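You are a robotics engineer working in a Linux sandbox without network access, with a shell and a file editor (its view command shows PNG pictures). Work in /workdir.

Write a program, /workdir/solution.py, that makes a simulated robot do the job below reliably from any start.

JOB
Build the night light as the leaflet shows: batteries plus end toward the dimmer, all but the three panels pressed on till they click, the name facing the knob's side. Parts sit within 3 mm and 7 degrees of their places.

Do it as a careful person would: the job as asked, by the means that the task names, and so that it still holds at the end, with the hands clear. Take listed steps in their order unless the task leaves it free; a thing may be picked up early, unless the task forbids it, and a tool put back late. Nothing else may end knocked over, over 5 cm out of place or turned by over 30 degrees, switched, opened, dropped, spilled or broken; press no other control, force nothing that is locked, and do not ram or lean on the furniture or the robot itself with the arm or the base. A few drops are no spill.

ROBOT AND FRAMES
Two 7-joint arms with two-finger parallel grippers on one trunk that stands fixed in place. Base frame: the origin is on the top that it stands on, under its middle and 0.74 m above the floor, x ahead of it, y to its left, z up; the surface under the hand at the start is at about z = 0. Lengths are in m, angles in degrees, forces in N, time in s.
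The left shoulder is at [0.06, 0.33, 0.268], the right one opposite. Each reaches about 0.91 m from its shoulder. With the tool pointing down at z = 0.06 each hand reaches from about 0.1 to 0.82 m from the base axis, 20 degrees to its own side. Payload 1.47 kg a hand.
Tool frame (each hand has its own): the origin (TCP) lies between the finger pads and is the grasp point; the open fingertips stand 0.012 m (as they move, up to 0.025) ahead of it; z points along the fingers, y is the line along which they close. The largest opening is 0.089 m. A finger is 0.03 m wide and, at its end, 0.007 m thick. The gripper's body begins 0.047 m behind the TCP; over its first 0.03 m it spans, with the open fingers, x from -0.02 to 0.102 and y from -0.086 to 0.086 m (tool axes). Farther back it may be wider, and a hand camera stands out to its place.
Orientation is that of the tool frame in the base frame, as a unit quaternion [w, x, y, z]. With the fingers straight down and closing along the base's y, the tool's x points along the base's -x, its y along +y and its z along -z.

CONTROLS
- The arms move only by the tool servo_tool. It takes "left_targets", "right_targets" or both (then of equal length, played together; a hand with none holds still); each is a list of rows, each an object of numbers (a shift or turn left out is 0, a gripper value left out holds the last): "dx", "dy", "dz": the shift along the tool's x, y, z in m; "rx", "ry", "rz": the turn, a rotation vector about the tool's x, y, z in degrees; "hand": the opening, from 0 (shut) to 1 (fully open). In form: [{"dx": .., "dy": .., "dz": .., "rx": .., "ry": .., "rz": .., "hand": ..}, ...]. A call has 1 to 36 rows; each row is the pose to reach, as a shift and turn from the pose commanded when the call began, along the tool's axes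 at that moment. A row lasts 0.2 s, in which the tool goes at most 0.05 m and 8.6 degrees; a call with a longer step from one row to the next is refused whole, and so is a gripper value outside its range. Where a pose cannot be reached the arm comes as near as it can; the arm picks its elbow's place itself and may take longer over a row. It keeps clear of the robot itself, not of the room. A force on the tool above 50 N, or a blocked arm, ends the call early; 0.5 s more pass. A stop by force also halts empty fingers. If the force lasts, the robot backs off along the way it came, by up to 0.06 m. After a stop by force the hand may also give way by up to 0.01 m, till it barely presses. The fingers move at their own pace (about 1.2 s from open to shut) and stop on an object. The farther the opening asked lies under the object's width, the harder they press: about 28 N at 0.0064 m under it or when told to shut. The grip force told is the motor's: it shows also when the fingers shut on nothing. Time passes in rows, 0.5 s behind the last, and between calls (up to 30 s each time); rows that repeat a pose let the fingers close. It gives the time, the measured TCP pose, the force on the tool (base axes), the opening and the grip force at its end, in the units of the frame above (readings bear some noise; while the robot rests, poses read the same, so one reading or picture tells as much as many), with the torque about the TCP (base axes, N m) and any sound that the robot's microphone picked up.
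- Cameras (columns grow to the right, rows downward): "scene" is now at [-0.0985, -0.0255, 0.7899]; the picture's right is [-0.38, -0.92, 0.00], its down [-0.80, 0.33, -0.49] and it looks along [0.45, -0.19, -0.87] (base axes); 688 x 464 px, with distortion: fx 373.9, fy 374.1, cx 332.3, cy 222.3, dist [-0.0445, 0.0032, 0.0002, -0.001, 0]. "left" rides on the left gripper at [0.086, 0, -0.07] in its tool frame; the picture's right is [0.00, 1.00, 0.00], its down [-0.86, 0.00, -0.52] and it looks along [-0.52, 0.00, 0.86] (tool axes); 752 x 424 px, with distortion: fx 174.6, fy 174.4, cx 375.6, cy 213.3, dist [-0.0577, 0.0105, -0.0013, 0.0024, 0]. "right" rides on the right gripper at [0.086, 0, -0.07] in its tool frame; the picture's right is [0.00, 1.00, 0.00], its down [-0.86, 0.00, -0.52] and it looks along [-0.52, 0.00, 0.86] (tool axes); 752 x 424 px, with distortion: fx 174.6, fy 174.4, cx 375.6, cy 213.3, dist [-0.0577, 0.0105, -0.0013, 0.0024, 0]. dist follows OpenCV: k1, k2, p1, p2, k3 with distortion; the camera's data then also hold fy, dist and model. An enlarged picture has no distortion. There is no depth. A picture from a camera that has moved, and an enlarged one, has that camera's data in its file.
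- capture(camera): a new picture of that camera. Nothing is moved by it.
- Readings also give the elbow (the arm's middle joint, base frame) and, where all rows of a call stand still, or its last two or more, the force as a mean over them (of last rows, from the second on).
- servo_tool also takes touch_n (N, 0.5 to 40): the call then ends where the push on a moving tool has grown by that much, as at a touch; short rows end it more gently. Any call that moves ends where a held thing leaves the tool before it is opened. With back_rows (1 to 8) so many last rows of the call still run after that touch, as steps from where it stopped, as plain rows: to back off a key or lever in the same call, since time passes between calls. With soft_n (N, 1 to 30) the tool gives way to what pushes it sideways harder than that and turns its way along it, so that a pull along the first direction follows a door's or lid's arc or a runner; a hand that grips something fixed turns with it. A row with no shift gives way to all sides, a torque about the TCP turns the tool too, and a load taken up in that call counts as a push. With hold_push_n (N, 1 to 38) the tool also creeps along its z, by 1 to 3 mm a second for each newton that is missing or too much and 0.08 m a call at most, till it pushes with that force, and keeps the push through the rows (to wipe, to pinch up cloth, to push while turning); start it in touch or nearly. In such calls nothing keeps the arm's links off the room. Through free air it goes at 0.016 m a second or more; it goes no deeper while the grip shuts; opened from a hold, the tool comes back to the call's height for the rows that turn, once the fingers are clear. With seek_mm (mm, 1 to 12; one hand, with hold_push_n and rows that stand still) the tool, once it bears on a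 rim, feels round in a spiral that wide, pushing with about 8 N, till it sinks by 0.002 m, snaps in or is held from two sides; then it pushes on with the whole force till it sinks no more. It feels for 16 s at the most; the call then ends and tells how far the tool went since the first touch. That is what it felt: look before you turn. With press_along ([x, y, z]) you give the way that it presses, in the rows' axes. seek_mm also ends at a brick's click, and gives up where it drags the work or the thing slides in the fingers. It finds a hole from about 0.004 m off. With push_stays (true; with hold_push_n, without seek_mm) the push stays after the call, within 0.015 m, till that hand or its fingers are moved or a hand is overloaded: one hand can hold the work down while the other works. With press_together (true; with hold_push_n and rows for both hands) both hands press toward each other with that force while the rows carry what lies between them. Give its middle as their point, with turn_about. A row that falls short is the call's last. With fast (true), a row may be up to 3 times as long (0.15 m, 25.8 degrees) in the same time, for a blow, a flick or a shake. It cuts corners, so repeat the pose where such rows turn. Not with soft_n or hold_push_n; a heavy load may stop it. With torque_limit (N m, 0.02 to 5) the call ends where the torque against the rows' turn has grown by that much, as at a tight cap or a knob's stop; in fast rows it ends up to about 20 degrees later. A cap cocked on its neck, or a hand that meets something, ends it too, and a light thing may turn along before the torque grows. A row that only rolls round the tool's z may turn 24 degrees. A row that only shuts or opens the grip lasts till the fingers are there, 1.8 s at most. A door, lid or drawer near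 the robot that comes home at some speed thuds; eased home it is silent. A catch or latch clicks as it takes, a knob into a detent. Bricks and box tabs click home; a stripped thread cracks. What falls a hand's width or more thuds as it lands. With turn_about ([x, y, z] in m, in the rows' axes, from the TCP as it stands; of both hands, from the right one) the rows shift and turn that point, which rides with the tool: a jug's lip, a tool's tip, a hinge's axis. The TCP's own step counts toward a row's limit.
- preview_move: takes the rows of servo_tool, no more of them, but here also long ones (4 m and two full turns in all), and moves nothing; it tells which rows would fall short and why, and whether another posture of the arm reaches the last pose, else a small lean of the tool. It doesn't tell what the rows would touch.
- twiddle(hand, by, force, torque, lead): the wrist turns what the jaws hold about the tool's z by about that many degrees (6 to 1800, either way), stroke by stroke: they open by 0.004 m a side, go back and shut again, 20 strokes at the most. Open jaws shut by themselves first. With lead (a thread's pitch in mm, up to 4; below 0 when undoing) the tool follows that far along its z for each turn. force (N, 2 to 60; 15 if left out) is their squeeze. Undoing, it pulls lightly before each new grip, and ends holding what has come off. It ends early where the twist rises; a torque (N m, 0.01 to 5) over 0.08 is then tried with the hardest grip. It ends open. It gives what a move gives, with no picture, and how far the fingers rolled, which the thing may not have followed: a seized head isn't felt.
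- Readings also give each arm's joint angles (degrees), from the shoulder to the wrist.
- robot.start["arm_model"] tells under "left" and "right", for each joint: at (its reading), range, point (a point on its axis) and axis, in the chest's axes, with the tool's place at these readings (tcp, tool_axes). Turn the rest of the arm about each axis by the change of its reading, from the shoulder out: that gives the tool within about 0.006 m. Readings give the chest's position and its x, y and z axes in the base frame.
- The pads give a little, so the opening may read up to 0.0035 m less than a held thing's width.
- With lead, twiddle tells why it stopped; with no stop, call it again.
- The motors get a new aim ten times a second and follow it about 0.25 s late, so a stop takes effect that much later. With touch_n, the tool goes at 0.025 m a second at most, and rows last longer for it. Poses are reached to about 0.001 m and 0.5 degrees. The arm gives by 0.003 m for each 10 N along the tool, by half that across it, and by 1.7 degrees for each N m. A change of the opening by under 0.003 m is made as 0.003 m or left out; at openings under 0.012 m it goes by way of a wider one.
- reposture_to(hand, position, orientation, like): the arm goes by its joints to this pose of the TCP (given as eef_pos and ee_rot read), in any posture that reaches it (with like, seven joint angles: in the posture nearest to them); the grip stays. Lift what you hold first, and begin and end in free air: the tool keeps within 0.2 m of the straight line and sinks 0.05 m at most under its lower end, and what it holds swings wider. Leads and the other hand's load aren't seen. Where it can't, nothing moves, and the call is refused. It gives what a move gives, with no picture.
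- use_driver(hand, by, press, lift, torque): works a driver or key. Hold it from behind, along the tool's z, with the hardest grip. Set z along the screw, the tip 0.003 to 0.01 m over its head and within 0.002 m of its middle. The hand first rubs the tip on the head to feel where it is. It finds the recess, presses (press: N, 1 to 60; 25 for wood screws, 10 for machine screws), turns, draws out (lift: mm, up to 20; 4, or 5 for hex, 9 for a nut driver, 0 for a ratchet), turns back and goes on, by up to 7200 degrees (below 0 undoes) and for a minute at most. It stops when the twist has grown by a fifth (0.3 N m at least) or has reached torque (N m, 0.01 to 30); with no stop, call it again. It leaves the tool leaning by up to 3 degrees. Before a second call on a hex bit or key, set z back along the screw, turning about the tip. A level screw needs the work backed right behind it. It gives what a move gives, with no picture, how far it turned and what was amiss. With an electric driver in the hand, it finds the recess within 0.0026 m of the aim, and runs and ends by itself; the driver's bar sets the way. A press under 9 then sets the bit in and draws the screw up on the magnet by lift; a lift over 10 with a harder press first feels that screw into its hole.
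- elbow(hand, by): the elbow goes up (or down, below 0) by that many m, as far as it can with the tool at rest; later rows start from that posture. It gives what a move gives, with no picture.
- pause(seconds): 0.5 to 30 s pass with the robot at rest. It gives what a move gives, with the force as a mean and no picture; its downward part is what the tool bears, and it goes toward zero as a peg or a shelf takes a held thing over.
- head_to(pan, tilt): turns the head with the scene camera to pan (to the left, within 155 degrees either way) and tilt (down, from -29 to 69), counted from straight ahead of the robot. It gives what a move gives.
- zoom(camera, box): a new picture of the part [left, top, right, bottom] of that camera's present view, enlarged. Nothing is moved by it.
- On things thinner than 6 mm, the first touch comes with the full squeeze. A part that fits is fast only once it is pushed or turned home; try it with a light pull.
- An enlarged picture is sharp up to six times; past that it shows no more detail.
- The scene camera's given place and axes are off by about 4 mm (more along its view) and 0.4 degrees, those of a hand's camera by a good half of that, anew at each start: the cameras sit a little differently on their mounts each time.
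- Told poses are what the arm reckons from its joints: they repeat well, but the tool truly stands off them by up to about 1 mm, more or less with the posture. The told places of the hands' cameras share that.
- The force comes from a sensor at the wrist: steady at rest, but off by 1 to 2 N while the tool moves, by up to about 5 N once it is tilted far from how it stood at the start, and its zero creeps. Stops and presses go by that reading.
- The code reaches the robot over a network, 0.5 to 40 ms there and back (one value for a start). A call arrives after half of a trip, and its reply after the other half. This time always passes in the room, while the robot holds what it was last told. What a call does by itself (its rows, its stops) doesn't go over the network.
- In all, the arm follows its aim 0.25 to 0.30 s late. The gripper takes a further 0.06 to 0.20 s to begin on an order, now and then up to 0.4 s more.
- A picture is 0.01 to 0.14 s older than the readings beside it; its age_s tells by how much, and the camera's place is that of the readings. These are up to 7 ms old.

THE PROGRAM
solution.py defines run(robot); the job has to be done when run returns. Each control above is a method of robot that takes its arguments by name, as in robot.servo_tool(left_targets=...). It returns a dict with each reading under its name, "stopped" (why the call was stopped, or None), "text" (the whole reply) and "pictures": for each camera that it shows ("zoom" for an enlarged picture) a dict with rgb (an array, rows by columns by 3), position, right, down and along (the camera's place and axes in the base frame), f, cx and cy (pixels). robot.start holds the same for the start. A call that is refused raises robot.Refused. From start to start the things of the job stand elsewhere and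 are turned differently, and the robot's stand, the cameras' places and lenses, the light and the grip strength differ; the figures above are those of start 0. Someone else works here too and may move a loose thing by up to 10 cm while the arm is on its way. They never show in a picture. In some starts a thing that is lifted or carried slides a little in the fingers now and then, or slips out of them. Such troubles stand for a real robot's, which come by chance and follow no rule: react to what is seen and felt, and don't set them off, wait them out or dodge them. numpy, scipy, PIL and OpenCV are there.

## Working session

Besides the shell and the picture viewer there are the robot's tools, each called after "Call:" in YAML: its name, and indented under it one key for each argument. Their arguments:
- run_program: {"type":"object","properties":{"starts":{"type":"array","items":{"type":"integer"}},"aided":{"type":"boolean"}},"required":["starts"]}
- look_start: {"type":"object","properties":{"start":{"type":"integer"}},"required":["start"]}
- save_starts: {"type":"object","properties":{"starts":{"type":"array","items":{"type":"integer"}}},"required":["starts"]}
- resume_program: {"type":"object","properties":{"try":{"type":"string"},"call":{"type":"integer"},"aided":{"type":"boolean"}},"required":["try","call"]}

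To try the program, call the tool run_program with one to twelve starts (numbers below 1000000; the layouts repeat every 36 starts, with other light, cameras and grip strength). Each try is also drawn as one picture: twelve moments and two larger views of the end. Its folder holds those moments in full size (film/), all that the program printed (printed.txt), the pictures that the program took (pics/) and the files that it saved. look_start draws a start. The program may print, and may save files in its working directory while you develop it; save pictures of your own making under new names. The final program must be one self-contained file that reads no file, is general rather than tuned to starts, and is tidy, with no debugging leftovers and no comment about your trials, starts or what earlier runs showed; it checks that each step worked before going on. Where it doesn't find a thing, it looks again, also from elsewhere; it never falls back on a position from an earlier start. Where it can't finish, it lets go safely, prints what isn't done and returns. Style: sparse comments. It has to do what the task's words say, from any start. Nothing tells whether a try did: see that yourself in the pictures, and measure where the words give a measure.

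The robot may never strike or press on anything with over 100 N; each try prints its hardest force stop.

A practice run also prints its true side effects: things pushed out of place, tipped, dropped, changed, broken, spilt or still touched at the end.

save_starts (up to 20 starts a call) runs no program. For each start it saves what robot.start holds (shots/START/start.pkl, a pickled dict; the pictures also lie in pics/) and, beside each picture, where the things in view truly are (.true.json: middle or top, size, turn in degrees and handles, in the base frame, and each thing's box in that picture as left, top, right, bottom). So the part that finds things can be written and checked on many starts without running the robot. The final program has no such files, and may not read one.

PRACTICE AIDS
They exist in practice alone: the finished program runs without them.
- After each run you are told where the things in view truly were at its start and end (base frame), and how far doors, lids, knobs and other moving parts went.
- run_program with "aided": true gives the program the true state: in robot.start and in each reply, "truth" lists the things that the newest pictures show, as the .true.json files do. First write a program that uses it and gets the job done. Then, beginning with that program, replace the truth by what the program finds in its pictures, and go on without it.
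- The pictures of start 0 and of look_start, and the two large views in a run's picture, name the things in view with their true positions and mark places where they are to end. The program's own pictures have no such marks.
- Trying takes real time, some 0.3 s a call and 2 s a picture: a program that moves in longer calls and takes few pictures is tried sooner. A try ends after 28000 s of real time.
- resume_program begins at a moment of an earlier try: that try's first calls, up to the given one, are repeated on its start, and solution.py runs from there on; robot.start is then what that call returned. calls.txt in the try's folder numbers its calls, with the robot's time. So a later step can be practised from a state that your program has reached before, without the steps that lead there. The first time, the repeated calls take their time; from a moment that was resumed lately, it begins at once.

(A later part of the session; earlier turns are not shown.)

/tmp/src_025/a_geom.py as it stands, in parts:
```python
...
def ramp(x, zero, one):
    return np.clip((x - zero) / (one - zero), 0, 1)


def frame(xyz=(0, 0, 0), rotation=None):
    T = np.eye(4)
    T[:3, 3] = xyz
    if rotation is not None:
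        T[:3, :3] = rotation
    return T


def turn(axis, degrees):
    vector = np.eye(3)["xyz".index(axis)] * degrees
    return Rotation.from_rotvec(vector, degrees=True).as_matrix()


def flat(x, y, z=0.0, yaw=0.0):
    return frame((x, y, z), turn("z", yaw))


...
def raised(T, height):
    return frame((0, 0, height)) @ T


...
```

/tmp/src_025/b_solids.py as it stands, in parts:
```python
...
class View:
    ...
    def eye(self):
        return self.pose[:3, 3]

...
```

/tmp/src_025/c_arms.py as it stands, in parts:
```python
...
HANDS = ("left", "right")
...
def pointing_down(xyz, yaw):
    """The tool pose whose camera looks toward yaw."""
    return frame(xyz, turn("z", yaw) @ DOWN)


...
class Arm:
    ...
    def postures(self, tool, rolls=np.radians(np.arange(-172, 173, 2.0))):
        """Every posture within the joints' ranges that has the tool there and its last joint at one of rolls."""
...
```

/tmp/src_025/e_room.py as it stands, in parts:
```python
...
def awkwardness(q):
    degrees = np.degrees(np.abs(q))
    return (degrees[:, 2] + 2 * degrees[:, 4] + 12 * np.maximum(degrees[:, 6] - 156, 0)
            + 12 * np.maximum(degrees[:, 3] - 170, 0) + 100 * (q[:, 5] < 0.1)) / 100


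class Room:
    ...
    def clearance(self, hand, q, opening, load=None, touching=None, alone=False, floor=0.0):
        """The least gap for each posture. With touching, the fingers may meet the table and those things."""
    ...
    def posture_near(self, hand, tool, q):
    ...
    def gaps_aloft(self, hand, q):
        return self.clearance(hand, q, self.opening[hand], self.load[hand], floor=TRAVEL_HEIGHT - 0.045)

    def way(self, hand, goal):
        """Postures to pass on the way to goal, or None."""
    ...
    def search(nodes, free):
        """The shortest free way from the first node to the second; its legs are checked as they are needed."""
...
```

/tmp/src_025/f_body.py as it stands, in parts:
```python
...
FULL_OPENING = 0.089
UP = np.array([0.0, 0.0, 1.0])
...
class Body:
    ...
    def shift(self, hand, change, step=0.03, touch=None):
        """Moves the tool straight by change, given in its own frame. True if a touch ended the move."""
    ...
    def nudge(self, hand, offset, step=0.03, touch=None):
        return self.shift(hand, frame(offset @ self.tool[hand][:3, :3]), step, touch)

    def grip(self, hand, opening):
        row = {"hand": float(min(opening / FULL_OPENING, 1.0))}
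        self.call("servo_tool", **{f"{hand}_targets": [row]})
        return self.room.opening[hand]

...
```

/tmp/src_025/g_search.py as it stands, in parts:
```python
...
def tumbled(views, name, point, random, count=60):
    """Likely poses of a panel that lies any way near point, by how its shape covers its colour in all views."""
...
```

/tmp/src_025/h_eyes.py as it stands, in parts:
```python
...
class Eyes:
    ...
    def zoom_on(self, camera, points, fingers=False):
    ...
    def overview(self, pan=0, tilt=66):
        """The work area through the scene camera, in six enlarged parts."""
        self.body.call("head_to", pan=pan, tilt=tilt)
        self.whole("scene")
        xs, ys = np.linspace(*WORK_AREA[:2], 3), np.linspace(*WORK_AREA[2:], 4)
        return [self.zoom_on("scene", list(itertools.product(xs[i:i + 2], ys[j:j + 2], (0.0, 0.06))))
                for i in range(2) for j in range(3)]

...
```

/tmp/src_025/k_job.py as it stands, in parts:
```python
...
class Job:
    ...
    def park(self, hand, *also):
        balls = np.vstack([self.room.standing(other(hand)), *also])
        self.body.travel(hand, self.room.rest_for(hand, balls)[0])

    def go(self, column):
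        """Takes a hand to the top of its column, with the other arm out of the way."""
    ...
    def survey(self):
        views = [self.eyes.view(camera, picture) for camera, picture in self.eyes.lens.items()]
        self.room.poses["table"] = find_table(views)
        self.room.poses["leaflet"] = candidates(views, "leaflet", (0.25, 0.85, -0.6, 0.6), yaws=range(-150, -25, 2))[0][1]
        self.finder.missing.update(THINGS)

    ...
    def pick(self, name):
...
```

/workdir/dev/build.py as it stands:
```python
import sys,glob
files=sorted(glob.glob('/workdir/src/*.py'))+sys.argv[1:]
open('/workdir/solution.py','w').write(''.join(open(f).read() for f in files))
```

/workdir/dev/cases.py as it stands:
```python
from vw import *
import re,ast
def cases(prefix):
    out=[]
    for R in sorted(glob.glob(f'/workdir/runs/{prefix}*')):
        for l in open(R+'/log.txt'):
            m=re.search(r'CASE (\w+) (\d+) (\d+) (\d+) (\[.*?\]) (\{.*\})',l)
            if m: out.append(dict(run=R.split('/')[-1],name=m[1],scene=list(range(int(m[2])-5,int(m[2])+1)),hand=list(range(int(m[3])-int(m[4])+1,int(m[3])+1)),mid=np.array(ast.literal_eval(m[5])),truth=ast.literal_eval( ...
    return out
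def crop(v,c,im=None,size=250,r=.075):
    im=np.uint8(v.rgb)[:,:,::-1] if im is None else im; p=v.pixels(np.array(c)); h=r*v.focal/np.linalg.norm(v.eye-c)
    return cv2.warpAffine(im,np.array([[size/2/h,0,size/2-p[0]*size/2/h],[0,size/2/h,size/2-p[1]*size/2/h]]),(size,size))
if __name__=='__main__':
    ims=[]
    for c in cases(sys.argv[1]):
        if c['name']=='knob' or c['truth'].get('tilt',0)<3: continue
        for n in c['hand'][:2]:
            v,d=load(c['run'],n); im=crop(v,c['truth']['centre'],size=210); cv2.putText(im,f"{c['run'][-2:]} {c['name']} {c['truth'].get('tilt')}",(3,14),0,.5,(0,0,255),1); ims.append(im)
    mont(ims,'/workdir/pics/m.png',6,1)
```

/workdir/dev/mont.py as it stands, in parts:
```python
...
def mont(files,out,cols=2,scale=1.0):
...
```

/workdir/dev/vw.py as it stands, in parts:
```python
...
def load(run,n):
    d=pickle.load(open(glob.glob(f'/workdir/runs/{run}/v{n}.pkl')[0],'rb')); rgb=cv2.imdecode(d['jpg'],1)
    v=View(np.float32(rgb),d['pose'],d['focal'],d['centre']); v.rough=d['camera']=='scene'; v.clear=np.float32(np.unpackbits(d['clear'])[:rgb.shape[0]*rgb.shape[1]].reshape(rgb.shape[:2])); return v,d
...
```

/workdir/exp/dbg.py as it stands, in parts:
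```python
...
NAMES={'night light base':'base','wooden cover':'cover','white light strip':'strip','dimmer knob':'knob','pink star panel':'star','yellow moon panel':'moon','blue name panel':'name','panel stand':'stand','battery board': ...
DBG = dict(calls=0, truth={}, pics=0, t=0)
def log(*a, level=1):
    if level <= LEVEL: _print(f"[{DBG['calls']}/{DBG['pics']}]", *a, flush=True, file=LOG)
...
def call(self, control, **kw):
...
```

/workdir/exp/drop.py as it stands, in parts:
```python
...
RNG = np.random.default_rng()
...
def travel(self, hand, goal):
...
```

View /workdir/pics/m.png

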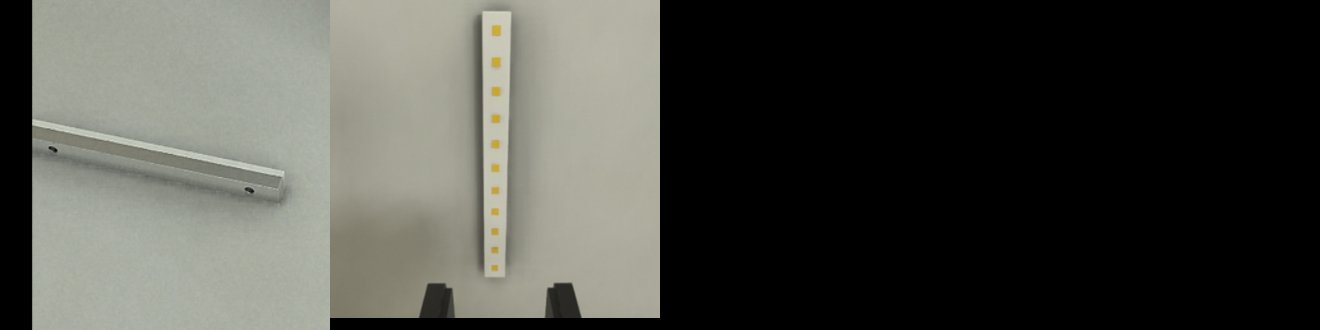

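```bash
cd /workdir
cat > exp/mode_collect2.py <<'EOF'
def look_wide(self, middle):
    views = []
    for side in (0, 120, 240):
        hands = sorted(HANDS, key=lambda hand: hand != (self.column and self.column.hand))
        tools = [pointing_down(middle + turn("z", yaw) @ (-back, 0, 0.17), yaw) for back in (0.05, 0.14) for yaw in (side, side + 35, side - 35)]
        column = next(filter(None, (self.room.column(hand, tool, 0, FULL_OPENING) for hand in hands for tool in tools)), None)
        if column:
            self.go(column); self.body.grip(column.hand, FULL_OPENING)
            views.append(self.eyes.zoom_on(column.hand, middle + np.vstack([np.eye(3), -np.eye(3)]) * (0.19, 0.19, 0.06)))
    return views
def build(self):
    self.survey(); self.search({'base'}); R = self.room
    for name in ("strip", "cover"):
        try:
            self.pick(name); hand = self.hand
            for k in range(200):
                a, b = self.origin[:3, 3], R.poses['base'][:3, 3]
                p = a + (b - a) * RNG.choice([0, 0, .5, 1]) + RNG.normal(size=3) * .02; p[2] = RNG.uniform(.15, .17)
                tool = pointing_down(p, RNG.uniform(0, 360)) @ frame(rotation=turn('x', RNG.choice([-1, 1]) * RNG.uniform(55, 85)))
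                q = R.arms[hand].postures(tool)
                if not len(q): continue
                q = q[np.argsort(awkwardness(q))[:3]]; g = R.gaps_aloft(hand, q) if k > 400 else R.clearance(hand, q, R.opening[hand], R.load[hand], floor=.05)
                if g.max() > .01 and awkwardness(q)[g.argmax()] < 3:
                    up = R.posture_near(hand, raised(tool, .06), q[g.argmax()])
                    if up is not None and R.way(hand, up): break
            self.body.travel(hand, up); self.body.nudge(hand, -.06 * UP)
            self.body.grip(hand, self.grasp.width + .02); self.body.shift(hand, frame((0, 0, .0)), step=.01)
            self.body.call('servo_tool', **{f'{hand}_targets': [dict(dz=-.07), dict(dz=-.07)]}, fast=True)
        except Trouble as t: log('PRINT', t)
        R.load = dict.fromkeys(HANDS); R.poses.pop(name, None)
        try:
            self.body.call('pause', seconds=1.5); self.body.nudge(self.hand, .06 * UP)
            for h in HANDS: self.park(h)
            self.eyes.overview(); n0 = DBG['pics']
            T = [t for t in self.body.call('capture', camera='scene')['truth'] if NAMES.get(t['name']) == name]
            if T:
                mid = np.r_[T[0]['centre'][:2], 0.02] + np.r_[RNG.normal(size=2) * 0.03, 0]
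                V = look_wide(self, mid)
                log('CASE', name, n0, DBG['pics'], len(V), mid.round(4).tolist(), T[0])
                R.poses[name] = flat(*T[0]['centre'][:2], 0, T[0]['yaw'])
        except Trouble as t: log('PRINT', t)
Job.build = build
def run(robot): Job(robot).build()
EOF
python3 dev/build.py exp/dbg.py exp/drop.py exp/mode_collect2.py
```

```text
(no output)
```

Call:
run_program:
  starts: [29,30,31,32,33,34,35,6]
  aided: true

```text
start 29: the program ran to its end; ended at 179 s after 140 calls; force stops 0; side effects: none; picture: runs/027_start29/film.png
truly, at the start (base frame, m): night light base middle [0.32, -0.172, 0.026], turned 169.0 degrees; yellow moon panel middle [0.397, -0.403, 0.046], turned -93.0 degrees; blue name panel middle [0.392, -0.497, 0.06], turned -93.0 degrees; pink star panel middle [0.4, -0.328, 0.046], turned -93.0 degrees; battery middle [0.245, 0.013, 0.013], turned -69.0 degrees; battery middle [0.291, 0.03, 0.013], turned -69.0 degrees; white light strip middle [0.385, 0.168, 0.007], turned -11.0 degrees; wooden cover middle [0.144, -0.489, 0.018], turned 156.0 degrees; dimmer knob middle [0.23, 0.196, 0.009], turned 175.0 degrees; panel stand middle [0.396, -0.423, 0.009], turned -93.0 degrees; battery board middle [0.267, 0.021, 0.005], turned -69.0 degrees; leaflet middle [0.604, -0.139, 0.133], turned -99.0 degrees; pillar candle middle [0.65, -0.75, 0.055], turned -83.0 degrees
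truly, at the end (base frame, m): night light base middle [0.32, -0.172, 0.026], turned 169.0 degrees; yellow moon panel middle [0.397, -0.403, 0.046], turned -93.0 degrees; blue name panel middle [0.392, -0.497, 0.06], turned -93.0 degrees; pink star panel middle [0.4, -0.328, 0.046], turned -93.0 degrees; battery middle [0.245, 0.013, 0.013], turned -69.0 degrees; battery middle [0.289, 0.03, 0.013], turned -71.0 degrees; white light strip middle [0.275, 0.094, 0.007], turned 9.0 degrees; wooden cover middle [0.243, -0.134, 0.033], turned -1.0 degrees; dimmer knob middle [0.23, 0.196, 0.009], turned 175.0 degrees; battery board middle [0.267, 0.021, 0.005], turned -69.0 degrees; leaflet middle [0.607, -0.139, 0.133], turned -100.0 degrees; panel stand middle [0.396, -0.423, 0.009], turned -93.0 degrees

start 30: the program ran to its end; ended at 162 s after 109 calls; force stops 0; side effects: none; picture: runs/027_start30/film.png
truly, at the start (base frame, m): night light base middle [0.399, 0.013, 0.026], turned 86.0 degrees; yellow moon panel middle [0.44, -0.263, 0.046], turned -79.0 degrees; blue name panel middle [0.458, -0.356, 0.06], turned -79.0 degrees; pink star panel middle [0.425, -0.189, 0.046], turned -79.0 degrees; battery middle [0.128, -0.011, 0.013], turned -58.0 degrees; battery middle [0.171, 0.015, 0.013], turned -58.0 degrees; white light strip middle [0.469, 0.211, 0.007], turned -140.0 degrees; wooden cover middle [0.14, -0.168, 0.018], turned 144.0 degrees; dimmer knob middle [0.152, 0.104, 0.009], turned -89.0 degrees; leaflet middle [0.635, -0.156, 0.133], turned -91.0 degrees; panel stand middle [0.443, -0.283, 0.009], turned -79.0 degrees; battery board middle [0.149, 0.001, 0.005], turned -58.0 degrees
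truly, at the end (base frame, m): night light base middle [0.399, 0.013, 0.026], turned 86.0 degrees; yellow moon panel middle [0.44, -0.263, 0.046], turned -79.0 degrees; blue name panel middle [0.458, -0.356, 0.06], turned -79.0 degrees; pink star panel middle [0.425, -0.189, 0.046], turned -79.0 degrees; battery middle [0.128, -0.011, 0.013], turned -58.0 degrees; battery middle [0.171, 0.015, 0.013], turned -58.0 degrees; white light strip middle [0.412, 0.244, 0.007], turned -111.0 degrees; wooden cover middle [0.357, -0.005, 0.035], turned 156.0 degrees; dimmer knob middle [0.152, 0.104, 0.009], turned -89.0 degrees; leaflet middle [0.635, -0.156, 0.133], turned -91.0 degrees; battery board middle [0.149, 0.001, 0.005], turned -58.0 degrees; panel stand middle [0.443, -0.283, 0.009], turned -79.0 degrees

start 31: the program ran to its end; ended at 141 s after 107 calls; force stops 0; side effects: none; picture: runs/027_start31/film.png
truly, at the start (base frame, m): night light base middle [0.268, -0.123, 0.026], turned -92.0 degrees; yellow moon panel middle [0.335, -0.386, 0.046], turned -114.0 degrees; blue name panel middle [0.296, -0.473, 0.06], turned -114.0 degrees; pink star panel middle [0.366, -0.318, 0.046], turned -114.0 degrees; battery middle [0.215, 0.075, 0.013], turned -104.0 degrees; battery middle [0.263, 0.063, 0.013], turned -104.0 degrees; white light strip middle [0.275, 0.203, 0.007], turned -33.0 degrees; wooden cover middle [0.119, -0.107, 0.018], turned -85.0 degrees; dimmer knob middle [0.396, 0.067, 0.009], turned 123.0 degrees; leaflet middle [0.585, -0.147, 0.133], turned -90.0 degrees; battery board middle [0.238, 0.069, 0.005], turned -104.0 degrees; panel stand middle [0.327, -0.404, 0.009], turned -114.0 degrees
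truly, at the end (base frame, m): night light base middle [0.268, -0.123, 0.026], turned -92.0 degrees; yellow moon panel middle [0.335, -0.386, 0.046], turned -114.0 degrees; blue name panel middle [0.296, -0.473, 0.06], turned -114.0 degrees; pink star panel middle [0.366, -0.318, 0.046], turned -114.0 degrees; battery middle [0.215, 0.075, 0.013], turned -103.0 degrees; battery middle [0.263, 0.064, 0.013], turned -103.0 degrees; white light strip middle [0.145, -0.046, 0.007], turned -109.0 degrees; wooden cover middle [0.214, -0.05, 0.031], turned -108.0 degrees; dimmer knob middle [0.396, 0.067, 0.009], turned 123.0 degrees; battery board middle [0.238, 0.07, 0.005], turned -103.0 degrees; leaflet middle [0.585, -0.147, 0.133], turned -90.0 degrees; panel stand middle [0.327, -0.404, 0.009], turned -114.0 degrees

start 32: the program ran to its end; ended at 139 s after 120 calls; force stops 0; side effects: none; picture: runs/027_start32/film.png
truly, at the start (base frame, m): night light base middle [0.426, 0.262, 0.026], turned -107.0 degrees; yellow moon panel middle [0.426, -0.232, 0.046], turned -103.0 degrees; blue name panel middle [0.405, -0.325, 0.06], turned -103.0 degrees; pink star panel middle [0.443, -0.159, 0.046], turned -103.0 degrees; battery middle [0.234, 0.085, 0.013], turned -98.0 degrees; battery middle [0.283, 0.078, 0.013], turned -98.0 degrees; white light strip middle [0.402, 0.053, 0.007], turned 41.0 degrees; wooden cover middle [0.194, -0.095, 0.018], turned 65.0 degrees; dimmer knob middle [0.266, 0.167, 0.009], turned 83.0 degrees; leaflet middle [0.634, 0.017, 0.133], turned -87.0 degrees; panel stand middle [0.422, -0.252, 0.009], turned -103.0 degrees; battery board middle [0.258, 0.082, 0.005], turned -98.0 degrees
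truly, at the end (base frame, m): night light base middle [0.426, 0.262, 0.026], turned -107.0 degrees; yellow moon panel middle [0.426, -0.232, 0.046], turned -103.0 degrees; blue name panel middle [0.405, -0.325, 0.06], turned -103.0 degrees; pink star panel middle [0.443, -0.159, 0.046], turned -103.0 degrees; battery middle [0.231, 0.073, 0.013], turned -99.0 degrees; battery middle [0.284, 0.078, 0.013], turned -98.0 degrees; white light strip middle [0.39, 0.062, 0.007], turned 38.0 degrees; wooden cover middle [0.273, 0.109, 0.032], turned 10.0 degrees; dimmer knob middle [0.266, 0.167, 0.009], turned 83.0 degrees; battery board middle [0.258, 0.082, 0.005], turned -98.0 degrees; leaflet middle [0.634, 0.017, 0.133], turned -87.0 degrees; panel stand middle [0.422, -0.252, 0.009], turned -103.0 degrees

start 33: the program ran to its end; ended at 169 s after 132 calls; force stops 0; side effects: none; picture: runs/027_start33/film.png
truly, at the start (base frame, m): night light base middle [0.21, -0.03, 0.026], turned -90.0 degrees; yellow moon panel middle [0.351, -0.248, 0.046], turned -97.0 degrees; blue name panel middle [0.339, -0.343, 0.06], turned -97.0 degrees; pink star panel middle [0.361, -0.174, 0.046], turned -97.0 degrees; battery middle [0.078, 0.113, 0.013], turned -95.0 degrees; battery middle [0.128, 0.108, 0.013], turned -95.0 degrees; white light strip middle [0.352, 0.044, 0.007], turned -66.0 degrees; wooden cover middle [0.205, -0.261, 0.018], turned 127.0 degrees; dimmer knob middle [0.321, -0.086, 0.009], turned 7.0 degrees; leaflet middle [0.511, 0.072, 0.133], turned -89.0 degrees; panel stand middle [0.349, -0.268, 0.009], turned -97.0 degrees; battery board middle [0.102, 0.111, 0.005], turned -95.0 degrees; pillar candle middle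 [0.55, -0.6, 0.055], turned -83.0 degrees
truly, at the end (base frame, m): night light base middle [0.21, -0.03, 0.026], turned -90.0 degrees; yellow moon panel middle [0.351, -0.248, 0.046], turned -97.0 degrees; blue name panel middle [0.339, -0.343, 0.06], turned -97.0 degrees; pink star panel middle [0.361, -0.174, 0.046], turned -97.0 degrees; battery middle [0.078, 0.12, 0.013], turned -95.0 degrees; battery middle [0.126, 0.109, 0.013], turned -95.0 degrees; white light strip middle [0.315, -0.047, 0.007], turned -27.0 degrees; wooden cover middle [0.085, 0.171, 0.029], turned -158.0 degrees; dimmer knob middle [0.321, -0.086, 0.009], turned 7.0 degrees; battery board middle [0.102, 0.111, 0.005], turned -95.0 degrees; leaflet middle [0.512, 0.072, 0.133], turned -89.0 degrees

start 34: the program ran to its end; ended at 195 s after 162 calls; force stops 0; side effects: none; picture: runs/027_start34/film.png
truly, at the start (base frame, m): night light base middle [0.356, 0.032, 0.026], turned -149.0 degrees; yellow moon panel middle [0.404, -0.218, 0.046], turned -106.0 degrees; blue name panel middle [0.377, -0.309, 0.06], turned -106.0 degrees; pink star panel middle [0.425, -0.146, 0.046], turned -106.0 degrees; battery middle [0.326, 0.281, 0.013], turned -118.0 degrees; battery middle [0.37, 0.258, 0.013], turned -118.0 degrees; white light strip middle [0.158, 0.039, 0.007], turned -54.0 degrees; wooden cover middle [0.19, -0.226, 0.018], turned -70.0 degrees; dimmer knob middle [0.212, 0.183, 0.009], turned 38.0 degrees; panel stand middle [0.398, -0.237, 0.009], turned -106.0 degrees; leaflet middle [0.612, -0.045, 0.133], turned -87.0 degrees; battery board middle [0.347, 0.27, 0.005], turned -118.0 degrees
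truly, at the end (base frame, m): night light base middle [0.356, 0.032, 0.026], turned -149.0 degrees; yellow moon panel middle [0.404, -0.218, 0.046], turned -106.0 degrees; blue name panel middle [0.377, -0.309, 0.06], turned -106.0 degrees; pink star panel middle [0.425, -0.146, 0.046], turned -106.0 degrees; battery middle [0.326, 0.281, 0.013], turned -118.0 degrees; battery middle [0.37, 0.258, 0.013], turned -118.0 degrees; white light strip middle [0.317, 0.012, 0.02], turned 123.0 degrees; wooden cover middle [0.36, 0.18, 0.021], turned 7.0 degrees; dimmer knob middle [0.212, 0.183, 0.009], turned 38.0 degrees; battery board middle [0.347, 0.27, 0.005], turned -118.0 degrees; leaflet middle [0.612, -0.045, 0.133], turned -87.0 degrees

start 35: the program ran to its end; ended at 180 s after 136 calls; force stops 0; side effects: none; picture: runs/027_start35/film.png
truly, at the start (base frame, m): night light base middle [0.367, -0.098, 0.026], turned -174.0 degrees; yellow moon panel middle [0.343, -0.293, 0.046], turned -82.0 degrees; blue name panel middle [0.357, -0.387, 0.06], turned -82.0 degrees; pink star panel middle [0.333, -0.219, 0.046], turned -82.0 degrees; battery middle [0.122, 0.112, 0.013], turned -108.0 degrees; battery middle [0.169, 0.097, 0.013], turned -108.0 degrees; white light strip middle [0.327, 0.054, 0.007], turned 126.0 degrees; wooden cover middle [0.16, -0.186, 0.018], turned -89.0 degrees; dimmer knob middle [0.172, -0.004, 0.009], turned -122.0 degrees; leaflet middle [0.611, -0.193, 0.133], turned -92.0 degrees; panel stand middle [0.346, -0.313, 0.009], turned -82.0 degrees; pillar candle middle [0.65, -0.65, 0.055], turned -83.0 degrees
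truly, at the end (base frame, m): night light base middle [0.367, -0.098, 0.026], turned -174.0 degrees; yellow moon panel middle [0.343, -0.293, 0.046], turned -82.0 degrees; blue name panel middle [0.357, -0.387, 0.06], turned -82.0 degrees; pink star panel middle [0.333, -0.219, 0.046], turned -82.0 degrees; battery middle [0.122, 0.112, 0.013], turned -108.0 degrees; battery middle [0.169, 0.097, 0.013], turned -108.0 degrees; white light strip middle [0.416, -0.105, 0.023], turned 70.0 degrees; wooden cover middle [0.404, -0.077, 0.044], turned -60.0 degrees; dimmer knob middle [0.172, -0.004, 0.009], turned -122.0 degrees; leaflet middle [0.611, -0.193, 0.133], turned -92.0 degrees; battery board middle [0.145, 0.105, 0.005], turned -108.0 degrees; panel stand middle [0.346, -0.313, 0.009], turned -82.0 degrees

start 6: the program ran to its end; ended at 141 s after 116 calls; force stops 0; side effects: none; picture: runs/027_start6/film.png
truly, at the start (base frame, m): night light base middle [0.393, -0.121, 0.026], turned -82.0 degrees; yellow moon panel middle [0.406, -0.432, 0.046], turned -80.0 degrees; blue name panel middle [0.423, -0.526, 0.06], turned -80.0 degrees; pink star panel middle [0.394, -0.358, 0.046], turned -80.0 degrees; battery middle [0.242, -0.079, 0.013], turned -98.0 degrees; battery middle [0.292, -0.086, 0.013], turned -98.0 degrees; white light strip middle [0.276, -0.232, 0.007], turned 67.0 degrees; wooden cover middle [0.217, -0.429, 0.018], turned 104.0 degrees; dimmer knob middle [0.29, 0.074, 0.009], turned 152.0 degrees; panel stand middle [0.41, -0.452, 0.009], turned -80.0 degrees; leaflet middle [0.596, -0.106, 0.133], turned -90.0 degrees; battery board middle [0.266, -0.082, 0.005], turned -98.0 degrees; pillar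 candle middle [0.65, -0.75, 0.055], turned -83.0 degrees
truly, at the end (base frame, m): night light base middle [0.393, -0.121, 0.026], turned -82.0 degrees; yellow moon panel middle [0.406, -0.432, 0.046], turned -80.0 degrees; blue name panel middle [0.423, -0.526, 0.06], turned -80.0 degrees; pink star panel middle [0.394, -0.358, 0.046], turned -80.0 degrees; battery middle [0.242, -0.079, 0.013], turned -98.0 degrees; battery middle [0.292, -0.086, 0.013], turned -98.0 degrees; white light strip middle [0.207, -0.233, 0.007], turned 69.0 degrees; wooden cover middle [0.219, -0.432, 0.018], turned 104.0 degrees; dimmer knob middle [0.29, 0.074, 0.009], turned 152.0 degrees; panel stand middle [0.41, -0.452, 0.009], turned -80.0 degrees; battery board middle [0.266, -0.082, 0.005], turned -98.0 degrees
```

```bash
cd /workdir/dev; cat > t_s.py <<'EOF'
from cases import *
ims=[]
for c in cases('027'):
    if c['name']!=sys.argv[1]: continue
    for n in c['hand'][:2]:
        v,d=load(c['run'],n); im=crop(v,c['truth']['centre'],size=300,r=.095 if c['name']=='strip' else .12); cv2.putText(im,f"{c['run'][-2:]} {c['truth'].get('tilt')}",(3,14),0,.5,(0,0,255),1); ims.append(im)
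mont(ims,'/workdir/pics/m.png',int(sys.argv[2]),float(sys.argv[3]))
EOF
python3 t_s.py strip 4 1; cp ../pics/m.png ../pics/m2.png; python3 t_s.py cover 7 .62
```

```text
(no output)
```

View /workdir/pics/m2.png

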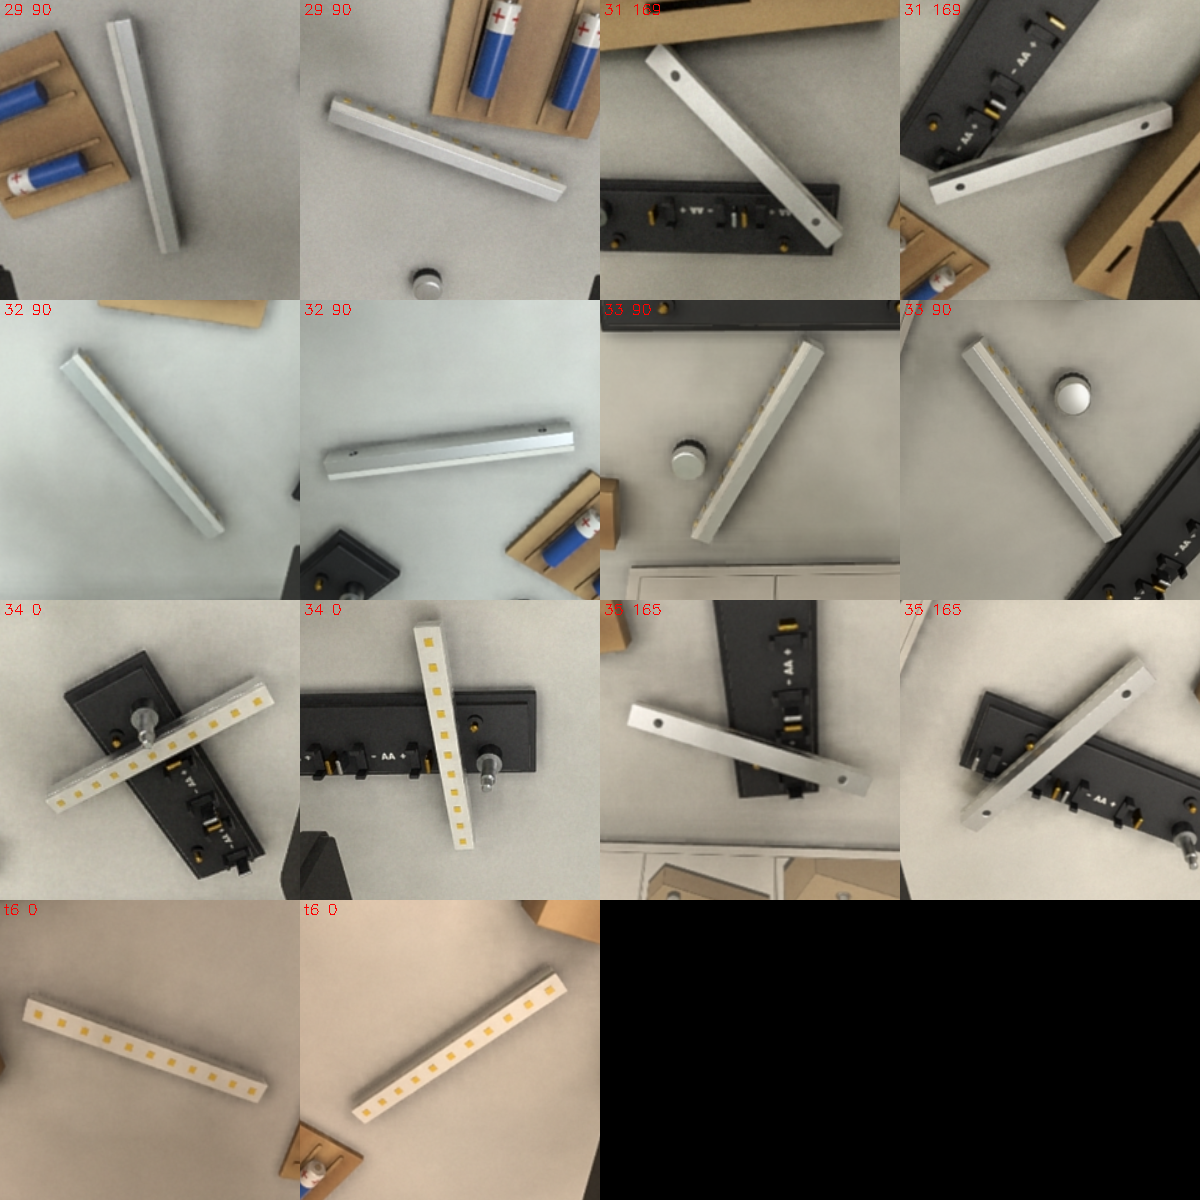

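View /workdir/pics/m.png

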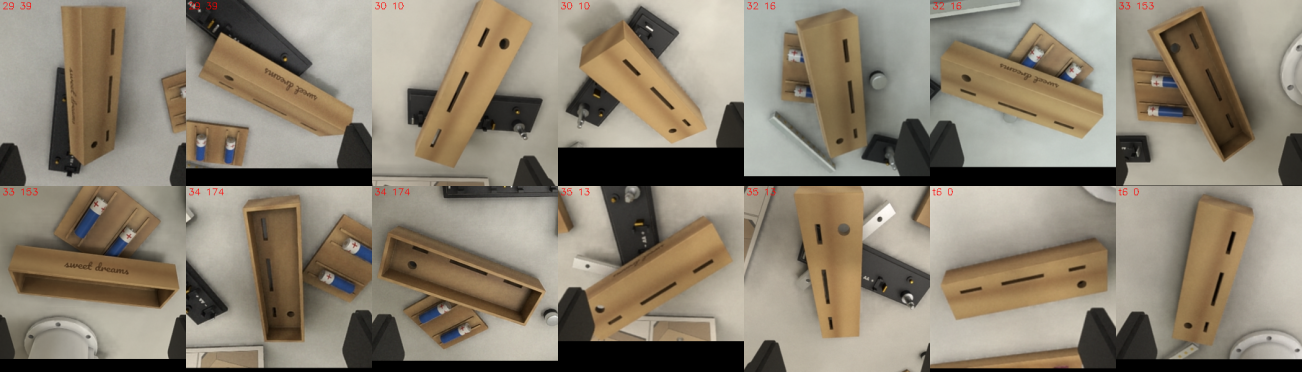

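```bash
cd /workdir/dev
cat > t_map.py <<'EOF'
from cases import *
def metal(v):
    usable = v.smooth[::4, ::4][v.clear[::4, ::4] > 0]
    dull = usable[(usable.min(1) > 0.73 * usable.max(1)) & (usable.min(1) > 80)]
    grey = np.median(dull[dull.sum(1) >= np.median(dull.sum(1))], 0)
    hue, colour, light = cv2.split(cv2.cvtColor(np.float32(v.smooth / grey), cv2.COLOR_RGB2HSV))
    pale = np.float32((colour < 0.22) & (light > 0.5))
    l=np.log(v.smooth.sum(2)+60); fine=np.abs(cv2.GaussianBlur(l,(0,0),.8)-cv2.GaussianBlur(l,(0,0),2))
    inner=cv2.erode(pale,np.ones((9,9)))
    floor=np.median(fine[inner*v.clear>0])
    sharp=ramp(cv2.GaussianBlur(ramp(fine,2.5*floor+.002,2.5*floor+.01)*inner,(0,0),5),0.05,.3)
    narrow=pale-cv2.morphologyEx(pale,cv2.MORPH_OPEN,cv2.getStructuringElement(cv2.MORPH_ELLIPSE,(41,41)))
    return np.maximum(sharp*pale,narrow)
if __name__=='__main__':
    ims=[]
    for c in cases('027'):
        if c['name']!='strip': continue
        for n in c['hand'][:2]:
            v,d=load(c['run'],n); m=np.uint8(255*metal(v)*v.clear)[...,None].repeat(3,2); ims.append(crop(v,c['truth']['centre'],m,size=170,r=.12))
    mont(ims,'/workdir/pics/m.png',7,1)
EOF
python3 t_map.py
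```

```text
(no output)
```

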